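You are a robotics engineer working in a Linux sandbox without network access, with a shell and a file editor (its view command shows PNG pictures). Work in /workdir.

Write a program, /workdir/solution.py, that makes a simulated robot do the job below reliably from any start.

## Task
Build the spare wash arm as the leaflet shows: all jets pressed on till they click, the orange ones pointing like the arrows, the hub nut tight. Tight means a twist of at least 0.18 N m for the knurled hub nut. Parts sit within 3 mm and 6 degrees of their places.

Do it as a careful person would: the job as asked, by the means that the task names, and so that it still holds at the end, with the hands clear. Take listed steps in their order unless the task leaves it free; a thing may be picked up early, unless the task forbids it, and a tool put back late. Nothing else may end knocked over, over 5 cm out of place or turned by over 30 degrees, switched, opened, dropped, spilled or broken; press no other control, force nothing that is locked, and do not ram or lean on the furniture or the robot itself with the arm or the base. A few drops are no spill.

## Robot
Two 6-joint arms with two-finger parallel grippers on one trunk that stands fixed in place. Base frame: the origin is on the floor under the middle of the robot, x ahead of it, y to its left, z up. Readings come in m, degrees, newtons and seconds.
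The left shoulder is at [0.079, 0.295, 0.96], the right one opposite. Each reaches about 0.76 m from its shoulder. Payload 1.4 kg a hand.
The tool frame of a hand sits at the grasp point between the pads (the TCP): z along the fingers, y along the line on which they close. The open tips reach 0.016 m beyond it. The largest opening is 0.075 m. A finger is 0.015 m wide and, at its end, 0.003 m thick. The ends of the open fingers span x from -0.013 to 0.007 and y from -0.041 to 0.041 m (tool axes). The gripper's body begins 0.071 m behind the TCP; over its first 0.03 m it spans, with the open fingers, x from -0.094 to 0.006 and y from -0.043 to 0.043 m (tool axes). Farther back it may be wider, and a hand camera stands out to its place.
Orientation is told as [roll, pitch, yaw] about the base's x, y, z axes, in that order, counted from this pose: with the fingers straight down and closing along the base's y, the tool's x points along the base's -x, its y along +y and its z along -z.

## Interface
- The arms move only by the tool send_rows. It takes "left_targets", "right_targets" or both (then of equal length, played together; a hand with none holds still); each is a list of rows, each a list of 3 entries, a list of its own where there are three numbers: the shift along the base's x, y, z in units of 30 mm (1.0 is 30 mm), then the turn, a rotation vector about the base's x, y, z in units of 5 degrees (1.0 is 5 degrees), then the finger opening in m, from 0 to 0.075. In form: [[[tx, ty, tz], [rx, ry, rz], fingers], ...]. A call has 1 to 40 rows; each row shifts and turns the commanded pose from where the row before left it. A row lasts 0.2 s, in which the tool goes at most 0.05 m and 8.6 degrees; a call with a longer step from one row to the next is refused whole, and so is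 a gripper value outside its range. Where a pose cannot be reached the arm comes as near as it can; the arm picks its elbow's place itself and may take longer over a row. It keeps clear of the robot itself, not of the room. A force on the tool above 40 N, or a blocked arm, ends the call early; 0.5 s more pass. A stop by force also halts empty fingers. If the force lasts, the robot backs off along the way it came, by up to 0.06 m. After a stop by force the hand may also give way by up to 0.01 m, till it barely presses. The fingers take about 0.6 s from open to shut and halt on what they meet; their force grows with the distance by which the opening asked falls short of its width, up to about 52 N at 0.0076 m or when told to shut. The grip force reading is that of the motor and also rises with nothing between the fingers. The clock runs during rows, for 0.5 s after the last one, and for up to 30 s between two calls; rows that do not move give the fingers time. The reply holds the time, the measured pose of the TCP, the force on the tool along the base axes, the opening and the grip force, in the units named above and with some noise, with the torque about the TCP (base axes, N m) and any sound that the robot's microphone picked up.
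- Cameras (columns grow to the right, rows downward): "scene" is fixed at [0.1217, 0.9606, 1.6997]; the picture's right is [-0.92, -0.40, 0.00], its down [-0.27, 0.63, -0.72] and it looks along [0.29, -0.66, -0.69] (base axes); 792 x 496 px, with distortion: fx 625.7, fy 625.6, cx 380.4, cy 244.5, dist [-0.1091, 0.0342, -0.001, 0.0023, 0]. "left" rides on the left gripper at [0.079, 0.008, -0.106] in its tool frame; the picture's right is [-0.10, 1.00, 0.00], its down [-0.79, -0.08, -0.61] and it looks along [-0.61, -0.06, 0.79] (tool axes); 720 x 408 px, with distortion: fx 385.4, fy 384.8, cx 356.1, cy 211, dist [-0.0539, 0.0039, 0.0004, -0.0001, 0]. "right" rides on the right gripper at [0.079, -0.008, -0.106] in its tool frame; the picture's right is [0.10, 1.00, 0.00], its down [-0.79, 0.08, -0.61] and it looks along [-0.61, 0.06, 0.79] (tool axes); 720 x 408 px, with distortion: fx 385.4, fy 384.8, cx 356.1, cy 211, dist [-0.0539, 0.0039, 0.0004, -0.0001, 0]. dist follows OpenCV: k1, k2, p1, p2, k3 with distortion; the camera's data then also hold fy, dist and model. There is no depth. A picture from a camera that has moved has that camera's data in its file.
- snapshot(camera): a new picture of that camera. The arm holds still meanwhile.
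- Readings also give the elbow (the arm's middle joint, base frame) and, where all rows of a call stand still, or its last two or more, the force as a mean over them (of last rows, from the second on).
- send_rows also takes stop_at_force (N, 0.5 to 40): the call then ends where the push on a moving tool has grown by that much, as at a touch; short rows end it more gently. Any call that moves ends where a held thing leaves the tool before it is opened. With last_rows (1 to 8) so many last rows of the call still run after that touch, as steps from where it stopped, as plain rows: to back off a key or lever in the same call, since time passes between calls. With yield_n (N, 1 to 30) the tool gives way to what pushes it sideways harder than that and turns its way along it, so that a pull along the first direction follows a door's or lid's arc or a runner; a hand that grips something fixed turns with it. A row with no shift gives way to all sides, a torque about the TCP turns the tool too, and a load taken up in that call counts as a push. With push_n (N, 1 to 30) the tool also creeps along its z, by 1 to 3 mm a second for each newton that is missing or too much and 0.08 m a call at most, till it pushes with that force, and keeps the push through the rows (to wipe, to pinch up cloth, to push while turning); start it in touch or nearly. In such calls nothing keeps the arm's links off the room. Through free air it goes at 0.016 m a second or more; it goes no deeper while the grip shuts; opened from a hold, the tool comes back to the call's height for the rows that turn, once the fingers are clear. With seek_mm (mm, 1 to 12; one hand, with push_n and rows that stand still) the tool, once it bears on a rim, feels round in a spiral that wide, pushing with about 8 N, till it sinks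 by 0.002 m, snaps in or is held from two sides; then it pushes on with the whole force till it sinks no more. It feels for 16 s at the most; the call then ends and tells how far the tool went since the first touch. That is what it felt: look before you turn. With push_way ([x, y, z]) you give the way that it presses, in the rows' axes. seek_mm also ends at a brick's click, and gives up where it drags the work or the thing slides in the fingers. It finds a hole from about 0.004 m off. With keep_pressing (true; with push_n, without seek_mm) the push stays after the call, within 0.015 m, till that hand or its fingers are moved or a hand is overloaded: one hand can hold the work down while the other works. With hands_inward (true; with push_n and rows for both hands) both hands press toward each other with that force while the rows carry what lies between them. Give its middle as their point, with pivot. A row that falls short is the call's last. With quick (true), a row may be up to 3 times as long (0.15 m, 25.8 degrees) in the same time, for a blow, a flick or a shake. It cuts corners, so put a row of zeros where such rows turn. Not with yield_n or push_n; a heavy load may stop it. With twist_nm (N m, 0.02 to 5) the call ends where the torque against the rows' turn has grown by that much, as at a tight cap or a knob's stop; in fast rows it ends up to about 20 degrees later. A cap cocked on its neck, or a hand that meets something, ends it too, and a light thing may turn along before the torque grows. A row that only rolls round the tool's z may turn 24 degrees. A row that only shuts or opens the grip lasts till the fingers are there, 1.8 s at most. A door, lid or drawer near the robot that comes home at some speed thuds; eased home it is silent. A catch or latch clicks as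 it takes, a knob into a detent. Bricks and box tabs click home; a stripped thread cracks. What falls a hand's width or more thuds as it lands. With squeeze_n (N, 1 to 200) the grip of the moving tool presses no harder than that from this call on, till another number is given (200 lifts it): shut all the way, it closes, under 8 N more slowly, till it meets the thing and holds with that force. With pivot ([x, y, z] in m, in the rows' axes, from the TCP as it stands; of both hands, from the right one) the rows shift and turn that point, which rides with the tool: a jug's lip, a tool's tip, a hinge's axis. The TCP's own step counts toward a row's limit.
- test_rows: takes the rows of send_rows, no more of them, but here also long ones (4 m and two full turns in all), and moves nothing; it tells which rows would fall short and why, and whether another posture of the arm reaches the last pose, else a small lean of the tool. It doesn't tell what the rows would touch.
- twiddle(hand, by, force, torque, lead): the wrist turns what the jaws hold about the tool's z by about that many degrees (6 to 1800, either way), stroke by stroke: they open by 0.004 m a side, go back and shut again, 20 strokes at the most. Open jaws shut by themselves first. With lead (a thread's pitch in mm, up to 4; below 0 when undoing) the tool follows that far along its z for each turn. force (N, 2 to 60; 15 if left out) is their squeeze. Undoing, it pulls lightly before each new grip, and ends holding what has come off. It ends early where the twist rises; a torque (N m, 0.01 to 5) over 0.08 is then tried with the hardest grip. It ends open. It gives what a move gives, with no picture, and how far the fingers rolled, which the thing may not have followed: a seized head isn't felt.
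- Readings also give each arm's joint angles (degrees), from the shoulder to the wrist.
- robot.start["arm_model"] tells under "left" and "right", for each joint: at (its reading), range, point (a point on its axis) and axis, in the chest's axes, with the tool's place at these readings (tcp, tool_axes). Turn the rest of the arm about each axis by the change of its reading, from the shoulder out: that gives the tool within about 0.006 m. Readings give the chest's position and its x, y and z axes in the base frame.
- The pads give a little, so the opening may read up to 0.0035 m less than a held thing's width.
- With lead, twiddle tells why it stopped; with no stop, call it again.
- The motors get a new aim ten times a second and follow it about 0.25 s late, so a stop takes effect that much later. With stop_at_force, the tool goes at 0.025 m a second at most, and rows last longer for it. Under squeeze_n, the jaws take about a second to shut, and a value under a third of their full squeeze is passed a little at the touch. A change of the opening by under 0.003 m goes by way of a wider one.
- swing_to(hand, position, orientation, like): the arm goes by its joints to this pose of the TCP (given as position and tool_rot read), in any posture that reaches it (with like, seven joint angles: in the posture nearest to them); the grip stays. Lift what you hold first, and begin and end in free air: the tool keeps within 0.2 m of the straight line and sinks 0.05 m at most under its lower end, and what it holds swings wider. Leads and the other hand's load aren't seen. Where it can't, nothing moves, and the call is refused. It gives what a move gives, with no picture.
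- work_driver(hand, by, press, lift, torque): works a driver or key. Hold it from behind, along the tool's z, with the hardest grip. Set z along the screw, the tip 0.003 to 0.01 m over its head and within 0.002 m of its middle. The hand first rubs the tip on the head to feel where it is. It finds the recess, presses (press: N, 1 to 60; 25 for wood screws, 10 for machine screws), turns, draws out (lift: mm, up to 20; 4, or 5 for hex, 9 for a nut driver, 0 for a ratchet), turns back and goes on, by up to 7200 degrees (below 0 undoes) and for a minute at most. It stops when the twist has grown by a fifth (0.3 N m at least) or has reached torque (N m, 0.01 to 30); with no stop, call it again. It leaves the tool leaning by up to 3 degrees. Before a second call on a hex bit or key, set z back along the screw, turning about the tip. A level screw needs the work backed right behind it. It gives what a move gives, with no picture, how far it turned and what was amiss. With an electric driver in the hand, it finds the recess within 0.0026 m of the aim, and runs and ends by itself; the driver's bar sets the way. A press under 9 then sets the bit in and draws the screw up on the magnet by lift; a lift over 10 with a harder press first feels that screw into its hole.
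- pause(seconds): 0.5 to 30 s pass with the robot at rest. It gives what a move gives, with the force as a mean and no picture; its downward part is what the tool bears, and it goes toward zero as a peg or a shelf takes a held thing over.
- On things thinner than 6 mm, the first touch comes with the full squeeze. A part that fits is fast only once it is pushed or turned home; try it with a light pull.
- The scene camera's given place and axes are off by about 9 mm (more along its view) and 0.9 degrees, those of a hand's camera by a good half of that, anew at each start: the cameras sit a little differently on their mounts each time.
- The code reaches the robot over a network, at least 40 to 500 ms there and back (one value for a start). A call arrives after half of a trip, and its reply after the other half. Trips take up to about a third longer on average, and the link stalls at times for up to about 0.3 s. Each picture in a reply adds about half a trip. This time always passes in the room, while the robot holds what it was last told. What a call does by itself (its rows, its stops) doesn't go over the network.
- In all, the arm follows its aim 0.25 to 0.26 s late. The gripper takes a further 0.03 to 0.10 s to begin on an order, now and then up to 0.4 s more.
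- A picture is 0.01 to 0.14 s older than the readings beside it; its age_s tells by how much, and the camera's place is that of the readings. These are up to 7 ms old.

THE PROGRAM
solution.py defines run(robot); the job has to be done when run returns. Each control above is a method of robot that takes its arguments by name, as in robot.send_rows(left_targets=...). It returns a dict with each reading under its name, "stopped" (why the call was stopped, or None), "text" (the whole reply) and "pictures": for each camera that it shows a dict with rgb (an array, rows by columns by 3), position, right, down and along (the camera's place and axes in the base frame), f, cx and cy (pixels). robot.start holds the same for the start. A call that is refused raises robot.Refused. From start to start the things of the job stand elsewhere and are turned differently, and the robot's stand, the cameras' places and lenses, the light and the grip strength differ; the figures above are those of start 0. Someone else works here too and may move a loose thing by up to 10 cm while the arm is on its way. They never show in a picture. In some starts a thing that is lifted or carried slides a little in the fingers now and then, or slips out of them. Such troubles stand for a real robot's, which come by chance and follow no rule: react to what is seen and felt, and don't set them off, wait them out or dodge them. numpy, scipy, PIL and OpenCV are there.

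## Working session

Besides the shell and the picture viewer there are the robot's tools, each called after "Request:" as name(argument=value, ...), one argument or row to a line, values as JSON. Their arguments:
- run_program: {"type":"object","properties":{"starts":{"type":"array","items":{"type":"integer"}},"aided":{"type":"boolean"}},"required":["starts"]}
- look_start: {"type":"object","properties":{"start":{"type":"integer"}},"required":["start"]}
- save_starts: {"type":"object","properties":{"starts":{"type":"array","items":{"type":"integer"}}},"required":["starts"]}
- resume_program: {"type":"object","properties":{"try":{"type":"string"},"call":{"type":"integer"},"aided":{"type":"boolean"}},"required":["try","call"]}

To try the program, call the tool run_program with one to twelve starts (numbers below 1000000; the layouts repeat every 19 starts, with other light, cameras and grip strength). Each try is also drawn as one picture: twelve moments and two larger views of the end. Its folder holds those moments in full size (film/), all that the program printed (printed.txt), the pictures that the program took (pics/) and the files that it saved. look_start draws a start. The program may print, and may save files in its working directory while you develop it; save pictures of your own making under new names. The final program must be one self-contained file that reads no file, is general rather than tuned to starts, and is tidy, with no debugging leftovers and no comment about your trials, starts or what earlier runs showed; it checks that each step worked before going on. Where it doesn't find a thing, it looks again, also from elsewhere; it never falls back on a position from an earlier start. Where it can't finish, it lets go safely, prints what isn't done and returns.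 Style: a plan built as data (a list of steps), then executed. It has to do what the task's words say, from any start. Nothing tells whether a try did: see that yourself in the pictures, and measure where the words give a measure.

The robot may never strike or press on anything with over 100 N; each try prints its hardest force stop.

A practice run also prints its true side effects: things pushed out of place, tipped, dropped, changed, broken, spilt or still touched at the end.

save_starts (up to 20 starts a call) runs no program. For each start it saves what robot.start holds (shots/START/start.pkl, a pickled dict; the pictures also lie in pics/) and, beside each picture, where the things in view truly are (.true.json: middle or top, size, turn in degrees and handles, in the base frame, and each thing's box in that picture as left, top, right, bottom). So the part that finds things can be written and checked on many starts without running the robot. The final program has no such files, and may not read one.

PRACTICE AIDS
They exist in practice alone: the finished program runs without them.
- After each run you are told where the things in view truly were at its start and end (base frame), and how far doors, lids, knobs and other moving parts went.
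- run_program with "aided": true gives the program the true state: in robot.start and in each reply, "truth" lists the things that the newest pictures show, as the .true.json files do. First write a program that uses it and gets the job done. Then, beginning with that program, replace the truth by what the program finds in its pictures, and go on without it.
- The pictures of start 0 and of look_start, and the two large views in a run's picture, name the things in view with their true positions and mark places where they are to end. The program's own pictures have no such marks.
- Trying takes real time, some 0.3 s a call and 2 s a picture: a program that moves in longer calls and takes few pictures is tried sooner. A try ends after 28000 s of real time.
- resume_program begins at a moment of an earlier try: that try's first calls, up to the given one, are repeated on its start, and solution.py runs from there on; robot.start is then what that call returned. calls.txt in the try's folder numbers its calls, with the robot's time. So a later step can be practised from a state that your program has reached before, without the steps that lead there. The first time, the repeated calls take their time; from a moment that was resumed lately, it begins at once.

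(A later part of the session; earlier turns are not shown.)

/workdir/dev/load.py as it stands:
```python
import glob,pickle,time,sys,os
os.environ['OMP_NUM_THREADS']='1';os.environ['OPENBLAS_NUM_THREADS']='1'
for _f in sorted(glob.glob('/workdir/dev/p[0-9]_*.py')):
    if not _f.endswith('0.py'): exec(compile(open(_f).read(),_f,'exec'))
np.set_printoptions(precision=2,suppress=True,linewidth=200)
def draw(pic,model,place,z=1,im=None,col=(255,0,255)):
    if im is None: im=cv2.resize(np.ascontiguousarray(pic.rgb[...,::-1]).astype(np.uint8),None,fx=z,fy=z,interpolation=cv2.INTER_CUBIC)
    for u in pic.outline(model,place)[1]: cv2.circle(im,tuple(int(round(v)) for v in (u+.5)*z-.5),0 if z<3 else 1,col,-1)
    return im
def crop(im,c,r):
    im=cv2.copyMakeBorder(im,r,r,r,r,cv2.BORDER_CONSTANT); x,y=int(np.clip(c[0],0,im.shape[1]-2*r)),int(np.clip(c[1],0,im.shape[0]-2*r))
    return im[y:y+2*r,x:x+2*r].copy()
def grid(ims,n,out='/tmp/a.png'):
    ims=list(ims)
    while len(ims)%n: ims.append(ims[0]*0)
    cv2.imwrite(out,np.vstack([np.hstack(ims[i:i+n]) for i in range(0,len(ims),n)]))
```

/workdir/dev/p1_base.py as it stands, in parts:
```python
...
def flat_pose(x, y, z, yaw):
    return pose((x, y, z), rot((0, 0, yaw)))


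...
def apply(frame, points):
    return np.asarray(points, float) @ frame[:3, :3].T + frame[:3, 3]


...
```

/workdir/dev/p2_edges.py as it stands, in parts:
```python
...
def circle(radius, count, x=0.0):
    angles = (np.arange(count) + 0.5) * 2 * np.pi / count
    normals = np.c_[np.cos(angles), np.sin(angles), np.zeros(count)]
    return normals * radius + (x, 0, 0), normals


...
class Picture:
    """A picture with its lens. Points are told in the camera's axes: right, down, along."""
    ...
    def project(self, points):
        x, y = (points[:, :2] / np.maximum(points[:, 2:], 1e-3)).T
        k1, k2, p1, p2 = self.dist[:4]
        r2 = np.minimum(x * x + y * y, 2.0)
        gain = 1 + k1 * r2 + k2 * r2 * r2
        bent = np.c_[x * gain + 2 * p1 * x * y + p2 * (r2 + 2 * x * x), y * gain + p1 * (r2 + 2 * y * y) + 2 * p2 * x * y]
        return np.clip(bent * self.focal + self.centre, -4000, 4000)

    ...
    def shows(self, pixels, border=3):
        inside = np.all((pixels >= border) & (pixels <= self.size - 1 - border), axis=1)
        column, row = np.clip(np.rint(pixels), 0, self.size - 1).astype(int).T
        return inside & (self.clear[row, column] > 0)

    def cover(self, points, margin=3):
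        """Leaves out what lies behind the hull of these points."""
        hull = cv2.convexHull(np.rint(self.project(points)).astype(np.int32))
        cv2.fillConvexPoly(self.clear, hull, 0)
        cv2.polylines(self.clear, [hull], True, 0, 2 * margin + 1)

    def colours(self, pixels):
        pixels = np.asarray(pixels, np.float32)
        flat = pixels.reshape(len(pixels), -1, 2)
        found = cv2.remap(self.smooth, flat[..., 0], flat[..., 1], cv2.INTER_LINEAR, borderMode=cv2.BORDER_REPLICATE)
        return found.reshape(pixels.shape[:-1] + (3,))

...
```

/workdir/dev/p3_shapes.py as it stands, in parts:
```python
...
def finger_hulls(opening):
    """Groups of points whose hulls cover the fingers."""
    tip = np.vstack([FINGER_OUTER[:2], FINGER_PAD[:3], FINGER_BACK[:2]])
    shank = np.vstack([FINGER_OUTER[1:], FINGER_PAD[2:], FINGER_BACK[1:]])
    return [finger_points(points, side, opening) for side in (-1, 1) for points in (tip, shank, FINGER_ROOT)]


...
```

Request:
run_program(
  starts=[95,96,97,98,100,102,103,105,107,109],
  aided=true,
)

```text
start 95: the program ran to its end; ended at 38 s after 24 calls; force stops 0; side effects: none; picture: runs/009_start95/film.png
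truly, at the start (base frame, m): drive jet middle [0.38, 0.006, 0.756], turned -131.0 degrees; slip ring middle [0.548, 0.338, 0.75], turned 109.0 degrees; bearing collar middle [0.537, 0.422, 0.746], turned 105.0 degrees; hub seal middle [0.46, 0.04, 0.752], turned -99.0 degrees; round jet middle [0.494, 0.22, 0.756], turned 46.0 degrees; round jet middle [0.382, 0.287, 0.756], turned 94.0 degrees; round jet middle [0.498, -0.049, 0.756], turned 63.0 degrees; round jet middle [0.362, -0.101, 0.756], turned 6.0 degrees; drive jet middle [0.344, 0.061, 0.754], turned 113.0 degrees; knurled hub nut middle [0.37, 0.134, 0.756], turned -5.0 degrees; green work board middle [0.53, 0.05, 0.744], turned -90.0 degrees; spare wash arm middle [0.565, 0.05, 0.778], turned -90.0 degrees
truly, at the end (base frame, m): drive jet middle [0.38, 0.006, 0.756], turned -131.0 degrees; slip ring middle [0.548, 0.338, 0.75], turned 109.0 degrees; bearing collar middle [0.537, 0.422, 0.746], turned 105.0 degrees; hub seal middle [0.46, 0.04, 0.752], turned -99.0 degrees; round jet middle [0.494, 0.22, 0.756], turned 46.0 degrees; round jet middle [0.382, 0.287, 0.756], turned 94.0 degrees; round jet middle [0.498, -0.049, 0.756], turned 63.0 degrees; round jet middle [0.362, -0.101, 0.756], turned 6.0 degrees; drive jet middle [0.344, 0.061, 0.754], turned 113.0 degrees; knurled hub nut middle [0.37, 0.134, 0.756], turned -5.0 degrees; green work board middle [0.53, 0.05, 0.744], turned -90.0 degrees; spare wash arm middle [0.565, 0.05, 0.778], turned -90.0 degrees
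fingers 0.8377719780402555 [  83.56    9.13 -108.76]

start 96: the program ran to its end; ended at 38 s after 24 calls; force stops 0; side effects: none; picture: runs/009_start96/film.png
truly, at the start (base frame, m): drive jet middle [0.386, 0.209, 0.756], turned -176.0 degrees; slip ring middle [0.369, 0.07, 0.752], turned 112.0 degrees; bearing collar middle [0.491, 0.108, 0.754], turned -83.0 degrees; hub seal middle [0.449, -0.325, 0.752], turned 162.0 degrees; round jet middle [0.534, 0.243, 0.749], turned -177.0 degrees; round jet middle [0.505, -0.097, 0.756], turned -102.0 degrees; round jet middle [0.564, -0.328, 0.756], turned 115.0 degrees; round jet middle [0.473, -0.162, 0.756], turned 89.0 degrees; drive jet middle [0.536, -0.385, 0.748], turned -149.0 degrees; knurled hub nut middle [0.36, -0.321, 0.756], turned 44.0 degrees; green work board middle [0.53, -0.05, 0.744], turned -90.0 degrees; spare wash arm middle [0.565, -0.05, 0.778], turned -90.0 degrees
truly, at the end (base frame, m): drive jet middle [0.386, 0.209, 0.756], turned -176.0 degrees; slip ring middle [0.369, 0.07, 0.752], turned 112.0 degrees; bearing collar middle [0.491, 0.108, 0.754], turned -83.0 degrees; hub seal middle [0.449, -0.325, 0.752], turned 162.0 degrees; round jet middle [0.534, 0.243, 0.749], turned -177.0 degrees; round jet middle [0.505, -0.097, 0.756], turned -102.0 degrees; round jet middle [0.564, -0.328, 0.756], turned 115.0 degrees; round jet middle [0.473, -0.162, 0.756], turned 89.0 degrees; drive jet middle [0.536, -0.385, 0.748], turned -149.0 degrees; knurled hub nut middle [0.36, -0.321, 0.756], turned 44.0 degrees; green work board middle [0.53, -0.05, 0.744], turned -90.0 degrees; spare wash arm middle [0.565, -0.05, 0.778], turned -90.0 degrees
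right survey [-3.    0.2   1.01] [('board', 0.8, 91, 3.7), ('wash', 0.91, 141, 1.6)] [  522.43   -52.27   750.11 -1579.3    558.42   -52.6  -1579.87]

start 97: the program ran to its end; ended at 37 s after 24 calls; force stops 0; side effects: none; picture: runs/009_start97/film.png
truly, at the start (base frame, m): drive jet middle [0.413, 0.227, 0.756], turned 71.0 degrees; slip ring middle [0.467, 0.116, 0.752], turned 89.0 degrees; bearing collar middle [0.527, 0.288, 0.752], turned -36.0 degrees; hub seal middle [0.444, 0.042, 0.752], turned -93.0 degrees; round jet middle [0.461, 0.266, 0.756], turned -100.0 degrees; round jet middle [0.388, 0.03, 0.751], turned -50.0 degrees; round jet middle [0.416, -0.331, 0.748], turned -54.0 degrees; round jet middle [0.423, -0.231, 0.756], turned -164.0 degrees; drive jet middle [0.514, -0.122, 0.756], turned 122.0 degrees; knurled hub nut middle [0.526, 0.061, 0.756], turned 1.0 degrees; green work board middle [0.58, 0.0, 0.744], turned -90.0 degrees; spare wash arm middle [0.615, 0.0, 0.778], turned -90.0 degrees
truly, at the end (base frame, m): drive jet middle [0.413, 0.227, 0.756], turned 71.0 degrees; slip ring middle [0.467, 0.116, 0.752], turned 89.0 degrees; bearing collar middle [0.527, 0.288, 0.752], turned -36.0 degrees; hub seal middle [0.444, 0.042, 0.752], turned -93.0 degrees; round jet middle [0.461, 0.266, 0.756], turned -100.0 degrees; round jet middle [0.388, 0.03, 0.751], turned -50.0 degrees; round jet middle [0.416, -0.331, 0.748], turned -54.0 degrees; round jet middle [0.423, -0.231, 0.756], turned -164.0 degrees; drive jet middle [0.514, -0.122, 0.756], turned 122.0 degrees; knurled hub nut middle [0.526, 0.061, 0.756], turned 1.0 degrees; green work board middle [0.58, 0.0, 0.744], turned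 -90.0 degrees; spare wash arm middle [0.615, 0.0, 0.778], turned -90.0 degrees
right survey [-2.61  0.17 -0.03] [('board', 0.96, 103, 2.4), ('wash', 0.73, 132, 0.9)] [  574.31    11.35   751.1  -1550.95   610.21    12.11 -1551.17]

start 98: the program ran to its end; ended at 38 s after 24 calls; force stops 0; side effects: none; picture: runs/009_start98/film.png
truly, at the start (base frame, m): drive jet middle [0.39, 0.057, 0.756], turned 14.0 degrees; slip ring middle [0.353, 0.14, 0.752], turned -105.0 degrees; bearing collar middle [0.422, -0.046, 0.754], turned 32.0 degrees; hub seal middle [0.531, 0.263, 0.752], turned -148.0 degrees; round jet middle [0.361, -0.02, 0.756], turned -171.0 degrees; round jet middle [0.432, 0.213, 0.756], turned 48.0 degrees; round jet middle [0.45, 0.138, 0.756], turned 121.0 degrees; round jet middle [0.609, -0.358, 0.748], turned -152.0 degrees; drive jet middle [0.581, -0.258, 0.756], turned -42.0 degrees; knurled hub nut middle [0.411, -0.265, 0.756], turned 113.0 degrees; green work board middle [0.53, 0.0, 0.744], turned -90.0 degrees; spare wash arm middle [0.565, 0.0, 0.778], turned -90.0 degrees
truly, at the end (base frame, m): drive jet middle [0.39, 0.057, 0.756], turned 14.0 degrees; slip ring middle [0.353, 0.14, 0.752], turned -105.0 degrees; bearing collar middle [0.422, -0.046, 0.754], turned 32.0 degrees; hub seal middle [0.531, 0.263, 0.752], turned -148.0 degrees; round jet middle [0.361, -0.02, 0.756], turned -171.0 degrees; round jet middle [0.432, 0.213, 0.756], turned 48.0 degrees; round jet middle [0.45, 0.138, 0.756], turned 121.0 degrees; round jet middle [0.609, -0.358, 0.748], turned -152.0 degrees; drive jet middle [0.581, -0.258, 0.756], turned -42.0 degrees; knurled hub nut middle [0.411, -0.265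, 0.756], turned 113.0 degrees; green work board middle [0.53, 0.0, 0.744], turned -90.0 degrees; spare wash arm middle [0.565, 0.0, 0.778], turned -90.0 degrees

start 100: the program ran to its end; ended at 45 s after 24 calls; force stops 0; side effects: none; picture: runs/009_start100/film.png
truly, at the start (base frame, m): drive jet middle [0.417, 0.015, 0.756], turned 35.0 degrees; slip ring middle [0.545, 0.222, 0.752], turned -13.0 degrees; bearing collar middle [0.526, 0.111, 0.754], turned -156.0 degrees; hub seal middle [0.628, -0.204, 0.752], turned -75.0 degrees; round jet middle [0.416, 0.302, 0.756], turned -108.0 degrees; round jet middle [0.493, 0.205, 0.756], turned -34.0 degrees; round jet middle [0.425, 0.12, 0.756], turned -161.0 degrees; round jet middle [0.421, -0.211, 0.756], turned 9.0 degrees; drive jet middle [0.537, -0.133, 0.756], turned 23.0 degrees; knurled hub nut middle [0.413, -0.068, 0.756], turned -55.0 degrees
truly, at the end (base frame, m): drive jet middle [0.417, 0.015, 0.756], turned 35.0 degrees; slip ring middle [0.545, 0.222, 0.752], turned -13.0 degrees; bearing collar middle [0.526, 0.111, 0.754], turned -156.0 degrees; hub seal middle [0.628, -0.204, 0.752], turned -75.0 degrees; round jet middle [0.416, 0.302, 0.756], turned -108.0 degrees; round jet middle [0.493, 0.205, 0.756], turned -34.0 degrees; round jet middle [0.425, 0.12, 0.756], turned -161.0 degrees; round jet middle [0.421, -0.211, 0.756], turned 9.0 degrees; drive jet middle [0.537, -0.133, 0.756], turned 23.0 degrees; knurled hub nut middle [0.413, -0.068, 0.756], turned -55.0 degrees; green work board middle [0.58, 0.05, 0.744], turned -90.0 degrees; spare wash arm middle [0.615, 0.05, 0.778], turned -90.0 degrees

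start 102: the program ran to its end; ended at 35 s after 24 calls; force stops 0; side effects: none; picture: runs/009_start102/film.png
truly, at the start (base frame, m): drive jet middle [0.534, -0.03, 0.756], turned -98.0 degrees; slip ring middle [0.413, 0.001, 0.752], turned 116.0 degrees; bearing collar middle [0.419, -0.123, 0.754], turned -74.0 degrees; hub seal middle [0.397, -0.28, 0.751], turned -79.0 degrees; round jet middle [0.499, 0.149, 0.756], turned 95.0 degrees; round jet middle [0.547, 0.23, 0.748], turned -131.0 degrees; round jet middle [0.493, -0.459, 0.748], turned -18.0 degrees; round jet middle [0.504, -0.132, 0.756], turned -148.0 degrees; drive jet middle [0.453, -0.361, 0.756], turned -47.0 degrees; knurled hub nut middle [0.538, -0.205, 0.756], turned -164.0 degrees; green work board middle [0.58, -0.1, 0.744], turned -90.0 degrees
truly, at the end (base frame, m): drive jet middle [0.534, -0.03, 0.756], turned -98.0 degrees; slip ring middle [0.413, 0.001, 0.752], turned 116.0 degrees; bearing collar middle [0.419, -0.123, 0.754], turned -74.0 degrees; hub seal middle [0.397, -0.28, 0.751], turned -79.0 degrees; round jet middle [0.499, 0.149, 0.756], turned 95.0 degrees; round jet middle [0.547, 0.23, 0.748], turned -131.0 degrees; round jet middle [0.493, -0.459, 0.748], turned -18.0 degrees; round jet middle [0.504, -0.132, 0.756], turned -148.0 degrees; drive jet middle [0.453, -0.361, 0.756], turned -47.0 degrees; knurled hub nut middle [0.538, -0.205, 0.756], turned -164.0 degrees; green work board middle [0.58, -0.1, 0.744], turned -90.0 degrees; spare wash arm middle [0.615, -0.1, 0.778], turned -90.0 degrees

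start 103: the program ran to its end; ended at 35 s after 24 calls; force stops 0; side effects: none; picture: runs/009_start103/film.png
truly, at the start (base frame, m): drive jet middle [0.544, 0.165, 0.756], turned -71.0 degrees; slip ring middle [0.556, 0.425, 0.744], turned -105.0 degrees; bearing collar middle [0.521, -0.223, 0.746], turned -72.0 degrees; hub seal middle [0.441, 0.017, 0.752], turned -161.0 degrees; round jet middle [0.544, 0.21, 0.756], turned -97.0 degrees; round jet middle [0.391, 0.25, 0.749], turned -87.0 degrees; round jet middle [0.522, 0.008, 0.756], turned -103.0 degrees; round jet middle [0.468, -0.085, 0.756], turned 116.0 degrees; drive jet middle [0.508, -0.084, 0.756], turned 8.0 degrees; knurled hub nut middle [0.468, 0.122, 0.756], turned -130.0 degrees; green work board middle [0.58, 0.1, 0.744], turned -90.0 degrees; spare wash arm middle [0.615, 0.1, 0.778], turned -90.0 degrees
truly, at the end (base frame, m): drive jet middle [0.544, 0.165, 0.756], turned -71.0 degrees; slip ring middle [0.556, 0.425, 0.744], turned -105.0 degrees; bearing collar middle [0.521, -0.223, 0.746], turned -72.0 degrees; hub seal middle [0.441, 0.017, 0.752], turned -161.0 degrees; round jet middle [0.544, 0.21, 0.756], turned -97.0 degrees; round jet middle [0.391, 0.25, 0.749], turned -87.0 degrees; round jet middle [0.522, 0.008, 0.756], turned -103.0 degrees; round jet middle [0.468, -0.085, 0.756], turned 116.0 degrees; drive jet middle [0.508, -0.084, 0.756], turned 8.0 degrees; knurled hub nut middle [0.468, 0.122, 0.756], turned -130.0 degrees; green work board middle [0.58, 0.1, 0.744], turned -90.0 degrees; spare wash arm middle [0.615, 0.1, 0.778], turned -90.0 degrees

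start 105: the program ran to its end; ended at 35 s after 24 calls; force stops 0; side effects: none; picture: runs/009_start105/film.png
truly, at the start (base frame, m): drive jet middle [0.336, 0.095, 0.748], turned -23.0 degrees; slip ring middle [0.361, 0.17, 0.752], turned 141.0 degrees; bearing collar middle [0.372, 0.288, 0.754], turned 164.0 degrees; hub seal middle [0.399, 0.034, 0.752], turned 31.0 degrees; round jet middle [0.513, 0.293, 0.756], turned -70.0 degrees; round jet middle [0.564, 0.388, 0.748], turned -155.0 degrees; round jet middle [0.506, -0.053, 0.756], turned -179.0 degrees; round jet middle [0.398, -0.115, 0.756], turned -89.0 degrees; drive jet middle [0.385, -0.181, 0.756], turned -131.0 degrees; knurled hub nut middle [0.382, -0.237, 0.754], turned -1.0 degrees; green work board middle [0.53, 0.05, 0.744], turned -90.0 degrees; spare wash arm middle [0.565, 0.05, 0.778], turned -90.0 degrees
truly, at the end (base frame, m): drive jet middle [0.336, 0.095, 0.748], turned -23.0 degrees; slip ring middle [0.361, 0.17, 0.752], turned 141.0 degrees; bearing collar middle [0.372, 0.288, 0.754], turned 164.0 degrees; hub seal middle [0.399, 0.034, 0.752], turned 31.0 degrees; round jet middle [0.513, 0.293, 0.756], turned -70.0 degrees; round jet middle [0.564, 0.388, 0.748], turned -155.0 degrees; round jet middle [0.506, -0.053, 0.756], turned -179.0 degrees; round jet middle [0.398, -0.115, 0.756], turned -89.0 degrees; drive jet middle [0.385, -0.181, 0.756], turned -131.0 degrees; knurled hub nut middle [0.382, -0.237, 0.754], turned -1.0 degrees; green work board middle [0.53, 0.05, 0.744], turned -90.0 degrees; spare wash arm middle [0.565, 0.05, 0.778], turned -90.0 degrees

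start 107: the program ran to its end; ended at 40 s after 24 calls; force stops 0; side effects: none; picture: runs/009_start107/film.png
truly, at the start (base frame, m): drive jet middle [0.469, 0.274, 0.756], turned -180.0 degrees; slip ring middle [0.488, 0.094, 0.752], turned -81.0 degrees; bearing collar middle [0.361, -0.226, 0.754], turned -178.0 degrees; hub seal middle [0.43, -0.335, 0.744], turned -78.0 degrees; round jet middle [0.359, -0.028, 0.756], turned -89.0 degrees; round jet middle [0.432, 0.255, 0.756], turned -4.0 degrees; round jet middle [0.528, -0.265, 0.756], turned -101.0 degrees; round jet middle [0.469, -0.099, 0.756], turned 162.0 degrees; drive jet middle [0.552, -0.309, 0.748], turned 96.0 degrees; knurled hub nut middle [0.489, -0.017, 0.756], turned 93.0 degrees; green work board middle [0.53, 0.0, 0.744], turned -90.0 degrees; spare wash arm middle [0.565, 0.0, 0.778], turned -90.0 degrees
truly, at the end (base frame, m): drive jet middle [0.469, 0.274, 0.756], turned -180.0 degrees; slip ring middle [0.488, 0.094, 0.752], turned -81.0 degrees; bearing collar middle [0.361, -0.226, 0.754], turned -178.0 degrees; hub seal middle [0.43, -0.335, 0.744], turned -78.0 degrees; round jet middle [0.359, -0.028, 0.756], turned -89.0 degrees; round jet middle [0.432, 0.255, 0.756], turned -4.0 degrees; round jet middle [0.528, -0.265, 0.756], turned -101.0 degrees; round jet middle [0.469, -0.099, 0.756], turned 162.0 degrees; drive jet middle [0.552, -0.309, 0.748], turned 96.0 degrees; knurled hub nut middle [0.489, -0.017, 0.756], turned 93.0 degrees; green work board middle [0.53, 0.0, 0.744], turned -90.0 degrees; spare wash arm middle [0.565, 0.0, 0.778], turned -90.0 degrees

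start 109: the program ran to its end; ended at 35 s after 24 calls; force stops 0; side effects: none; picture: runs/009_start109/film.png
truly, at the start (base frame, m): drive jet middle [0.437, 0.244, 0.756], turned 56.0 degrees; slip ring middle [0.526, 0.185, 0.752], turned -14.0 degrees; bearing collar middle [0.509, 0.385, 0.746], turned 1.0 degrees; hub seal middle [0.421, 0.02, 0.752], turned 71.0 degrees; round jet middle [0.439, 0.167, 0.756], turned 1.0 degrees; round jet middle [0.416, 0.349, 0.749], turned -1.0 degrees; round jet middle [0.635, -0.2, 0.756], turned -161.0 degrees; round jet middle [0.591, -0.209, 0.756], turned -147.0 degrees; drive jet middle [0.51, -0.163, 0.756], turned 81.0 degrees; knurled hub nut middle [0.556, -0.287, 0.748], turned -78.0 degrees; green work board middle [0.58, 0.05, 0.744], turned -90.0 degrees; spare wash arm middle [0.615, 0.05, 0.778], turned -90.0 degrees
truly, at the end (base frame, m): drive jet middle [0.437, 0.244, 0.756], turned 56.0 degrees; slip ring middle [0.526, 0.185, 0.752], turned -14.0 degrees; bearing collar middle [0.509, 0.385, 0.746], turned 1.0 degrees; hub seal middle [0.421, 0.02, 0.752], turned 71.0 degrees; round jet middle [0.439, 0.167, 0.756], turned 1.0 degrees; round jet middle [0.416, 0.349, 0.749], turned -1.0 degrees; round jet middle [0.635, -0.2, 0.756], turned -161.0 degrees; round jet middle [0.591, -0.209, 0.756], turned -147.0 degrees; drive jet middle [0.51, -0.163, 0.756], turned 81.0 degrees; knurled hub nut middle [0.556, -0.287, 0.748], turned -78.0 degrees; green work board middle [0.58, 0.05, 0.744], turned -90.0 degrees; spare wash arm middle [0.615, 0.05, 0.778], turned -90.0 degrees
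```

```bash
cd /workdir/dev; cat > data.py <<'EOF'
exec(open('/workdir/dev/load.py').read())
K={'round jet':ROUND_JET,'drive jet':DRIVE_JET,'slip ring':SLIP_RING,'bearing collar':COLLAR,'hub seal':SEAL,'knurled hub nut':NUT}
def surveys():
    for d in sorted(glob.glob('/workdir/runs/007_*')+glob.glob('/workdir/runs/009_*')):
        D=pickle.load(open(d+'/log.pkl','rb'))
        B=[t for t in D['truth'] if t['name']=='green work board'][0];B=flat_pose(*B['centre'][:2],0.748,-np.pi/2)
        parts=[]
        for t in D['truth']:
            if t['name'] in K:
                c=apply(inv(B),t['centre'])
                if not any(k is K[t['name']] and np.linalg.norm(c-c2)<0.01 for k,c2,_ in parts): parts.append((K[t['name']],c,t))
        for e in D['log']:
            p=Picture(e['pic']);p.camera=e['camera']
            for hull in finger_hulls(e['width']): p.cover(apply(inv(e['mount']),hull))
            yield d.split('_')[-1],e,p,parts
EOF
cat > t17.py <<'EOF'
exec(open('/workdir/dev/data.py').read())
cols={k:[] for k in list(K.values())+['board','wood']};rows={}
for name,e,p,parts in surveys():
    V=inv(p.camera)@e['board']
    g=np.random.uniform(-1,1,(300,3))*(0.27,0.17,0);g=g[np.abs(g[:,1]-0.035)>0.06];u=p.project(apply(V,g));bc=np.median(p.colours(u[p.shows(u)]),0);cols['board']+=list(p.colours(u[p.shows(u)])[:20])
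    g=np.random.uniform((0.3,-0.17,0),(0.45,0.17,0),(60,3));g[::2,0]*=-1;u=p.project(apply(V,g))
    if p.shows(u).any(): cols['wood']+=list(p.colours(u[p.shows(u)])[:20])
    for k,c,t in parts:
        if t['tilt']: continue
        pts=c+circle(k.radius*0.83 if k.bore else 0.004,8)[0]+UP*k.height/2;u=p.project(apply(V,pts))
        if p.shows(u,8).all(): cols[k].append(np.median(p.colours(u),0))
    rows.setdefault(name,[]).append((p,V,parts))
im=np.full((600,1200,3),255,np.uint8)
for k,v in cols.items():
    v=np.array(v)+4;n=k if isinstance(k,str) else k.name
    a=np.log(v[:,0]/v[:,1]);b=np.log(v[:,2]/v[:,1]);l=np.log(v[:,1])
    print(n,len(v),*[np.percentile(x,[0.5,5,50,95,99.5]) for x in(a,b,l)])
    for x,y,z,c in zip(a,b,l,v):
        c=tuple(float(x) for x in np.minimum(c[::-1],220));cv2.circle(im,(int(250+x*190),int(200-y*190)),2,c,-1);cv2.circle(im,(int(950+y*150),int(550-(z-2.5)*170)),2,c,-1)
cv2.imwrite('/tmp/a.png',im)
EOF
python3 t17.py
```

```text
round jet 221 [-0.8  -0.76 -0.57 -0.41 -0.34] [0.32 0.38 0.49 0.63 0.68] [4.18 4.37 4.74 5.04 5.1 ]
drive jet 119 [0.19 0.31 0.49 0.72 0.82] [-1.26 -1.22 -1.03 -0.68 -0.59] [4.46 4.59 4.97 5.22 5.36]
slip ring 49 [-0.06 -0.04  0.01  0.04  0.05] [-0.09 -0.06 -0.02  0.02  0.03] [5.25 5.33 5.5  5.56 5.56]
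bearing collar 43 [-0.22 -0.18 -0.04  0.03  0.07] [-0.09 -0.04  0.01  0.13  0.17] [3.48 3.51 4.11 4.74 4.96]
hub seal 51 [0.94 0.97 1.15 1.45 1.52] [-0.33 -0.31 -0.2  -0.11 -0.08] [3.37 3.57 4.08 4.35 4.4 ]
hub nut 40 [-0.03 -0.    0.09  0.18  0.2 ] [-1.37 -1.29 -1.05 -0.69 -0.63] [5.09 5.19 5.41 5.56 5.56]
board 2400 [-0.5  -0.35 -0.24 -0.14  0.55] [-1.31 -0.37 -0.26 -0.13  0.42] [3.13 4.28 4.73 5.04 5.45]
wood 2309 [-0.02  0.06  0.18  0.3   0.4 ] [-0.6  -0.46 -0.33 -0.16  0.  ] [3.91 4.74 5.15 5.44 5.56]
```

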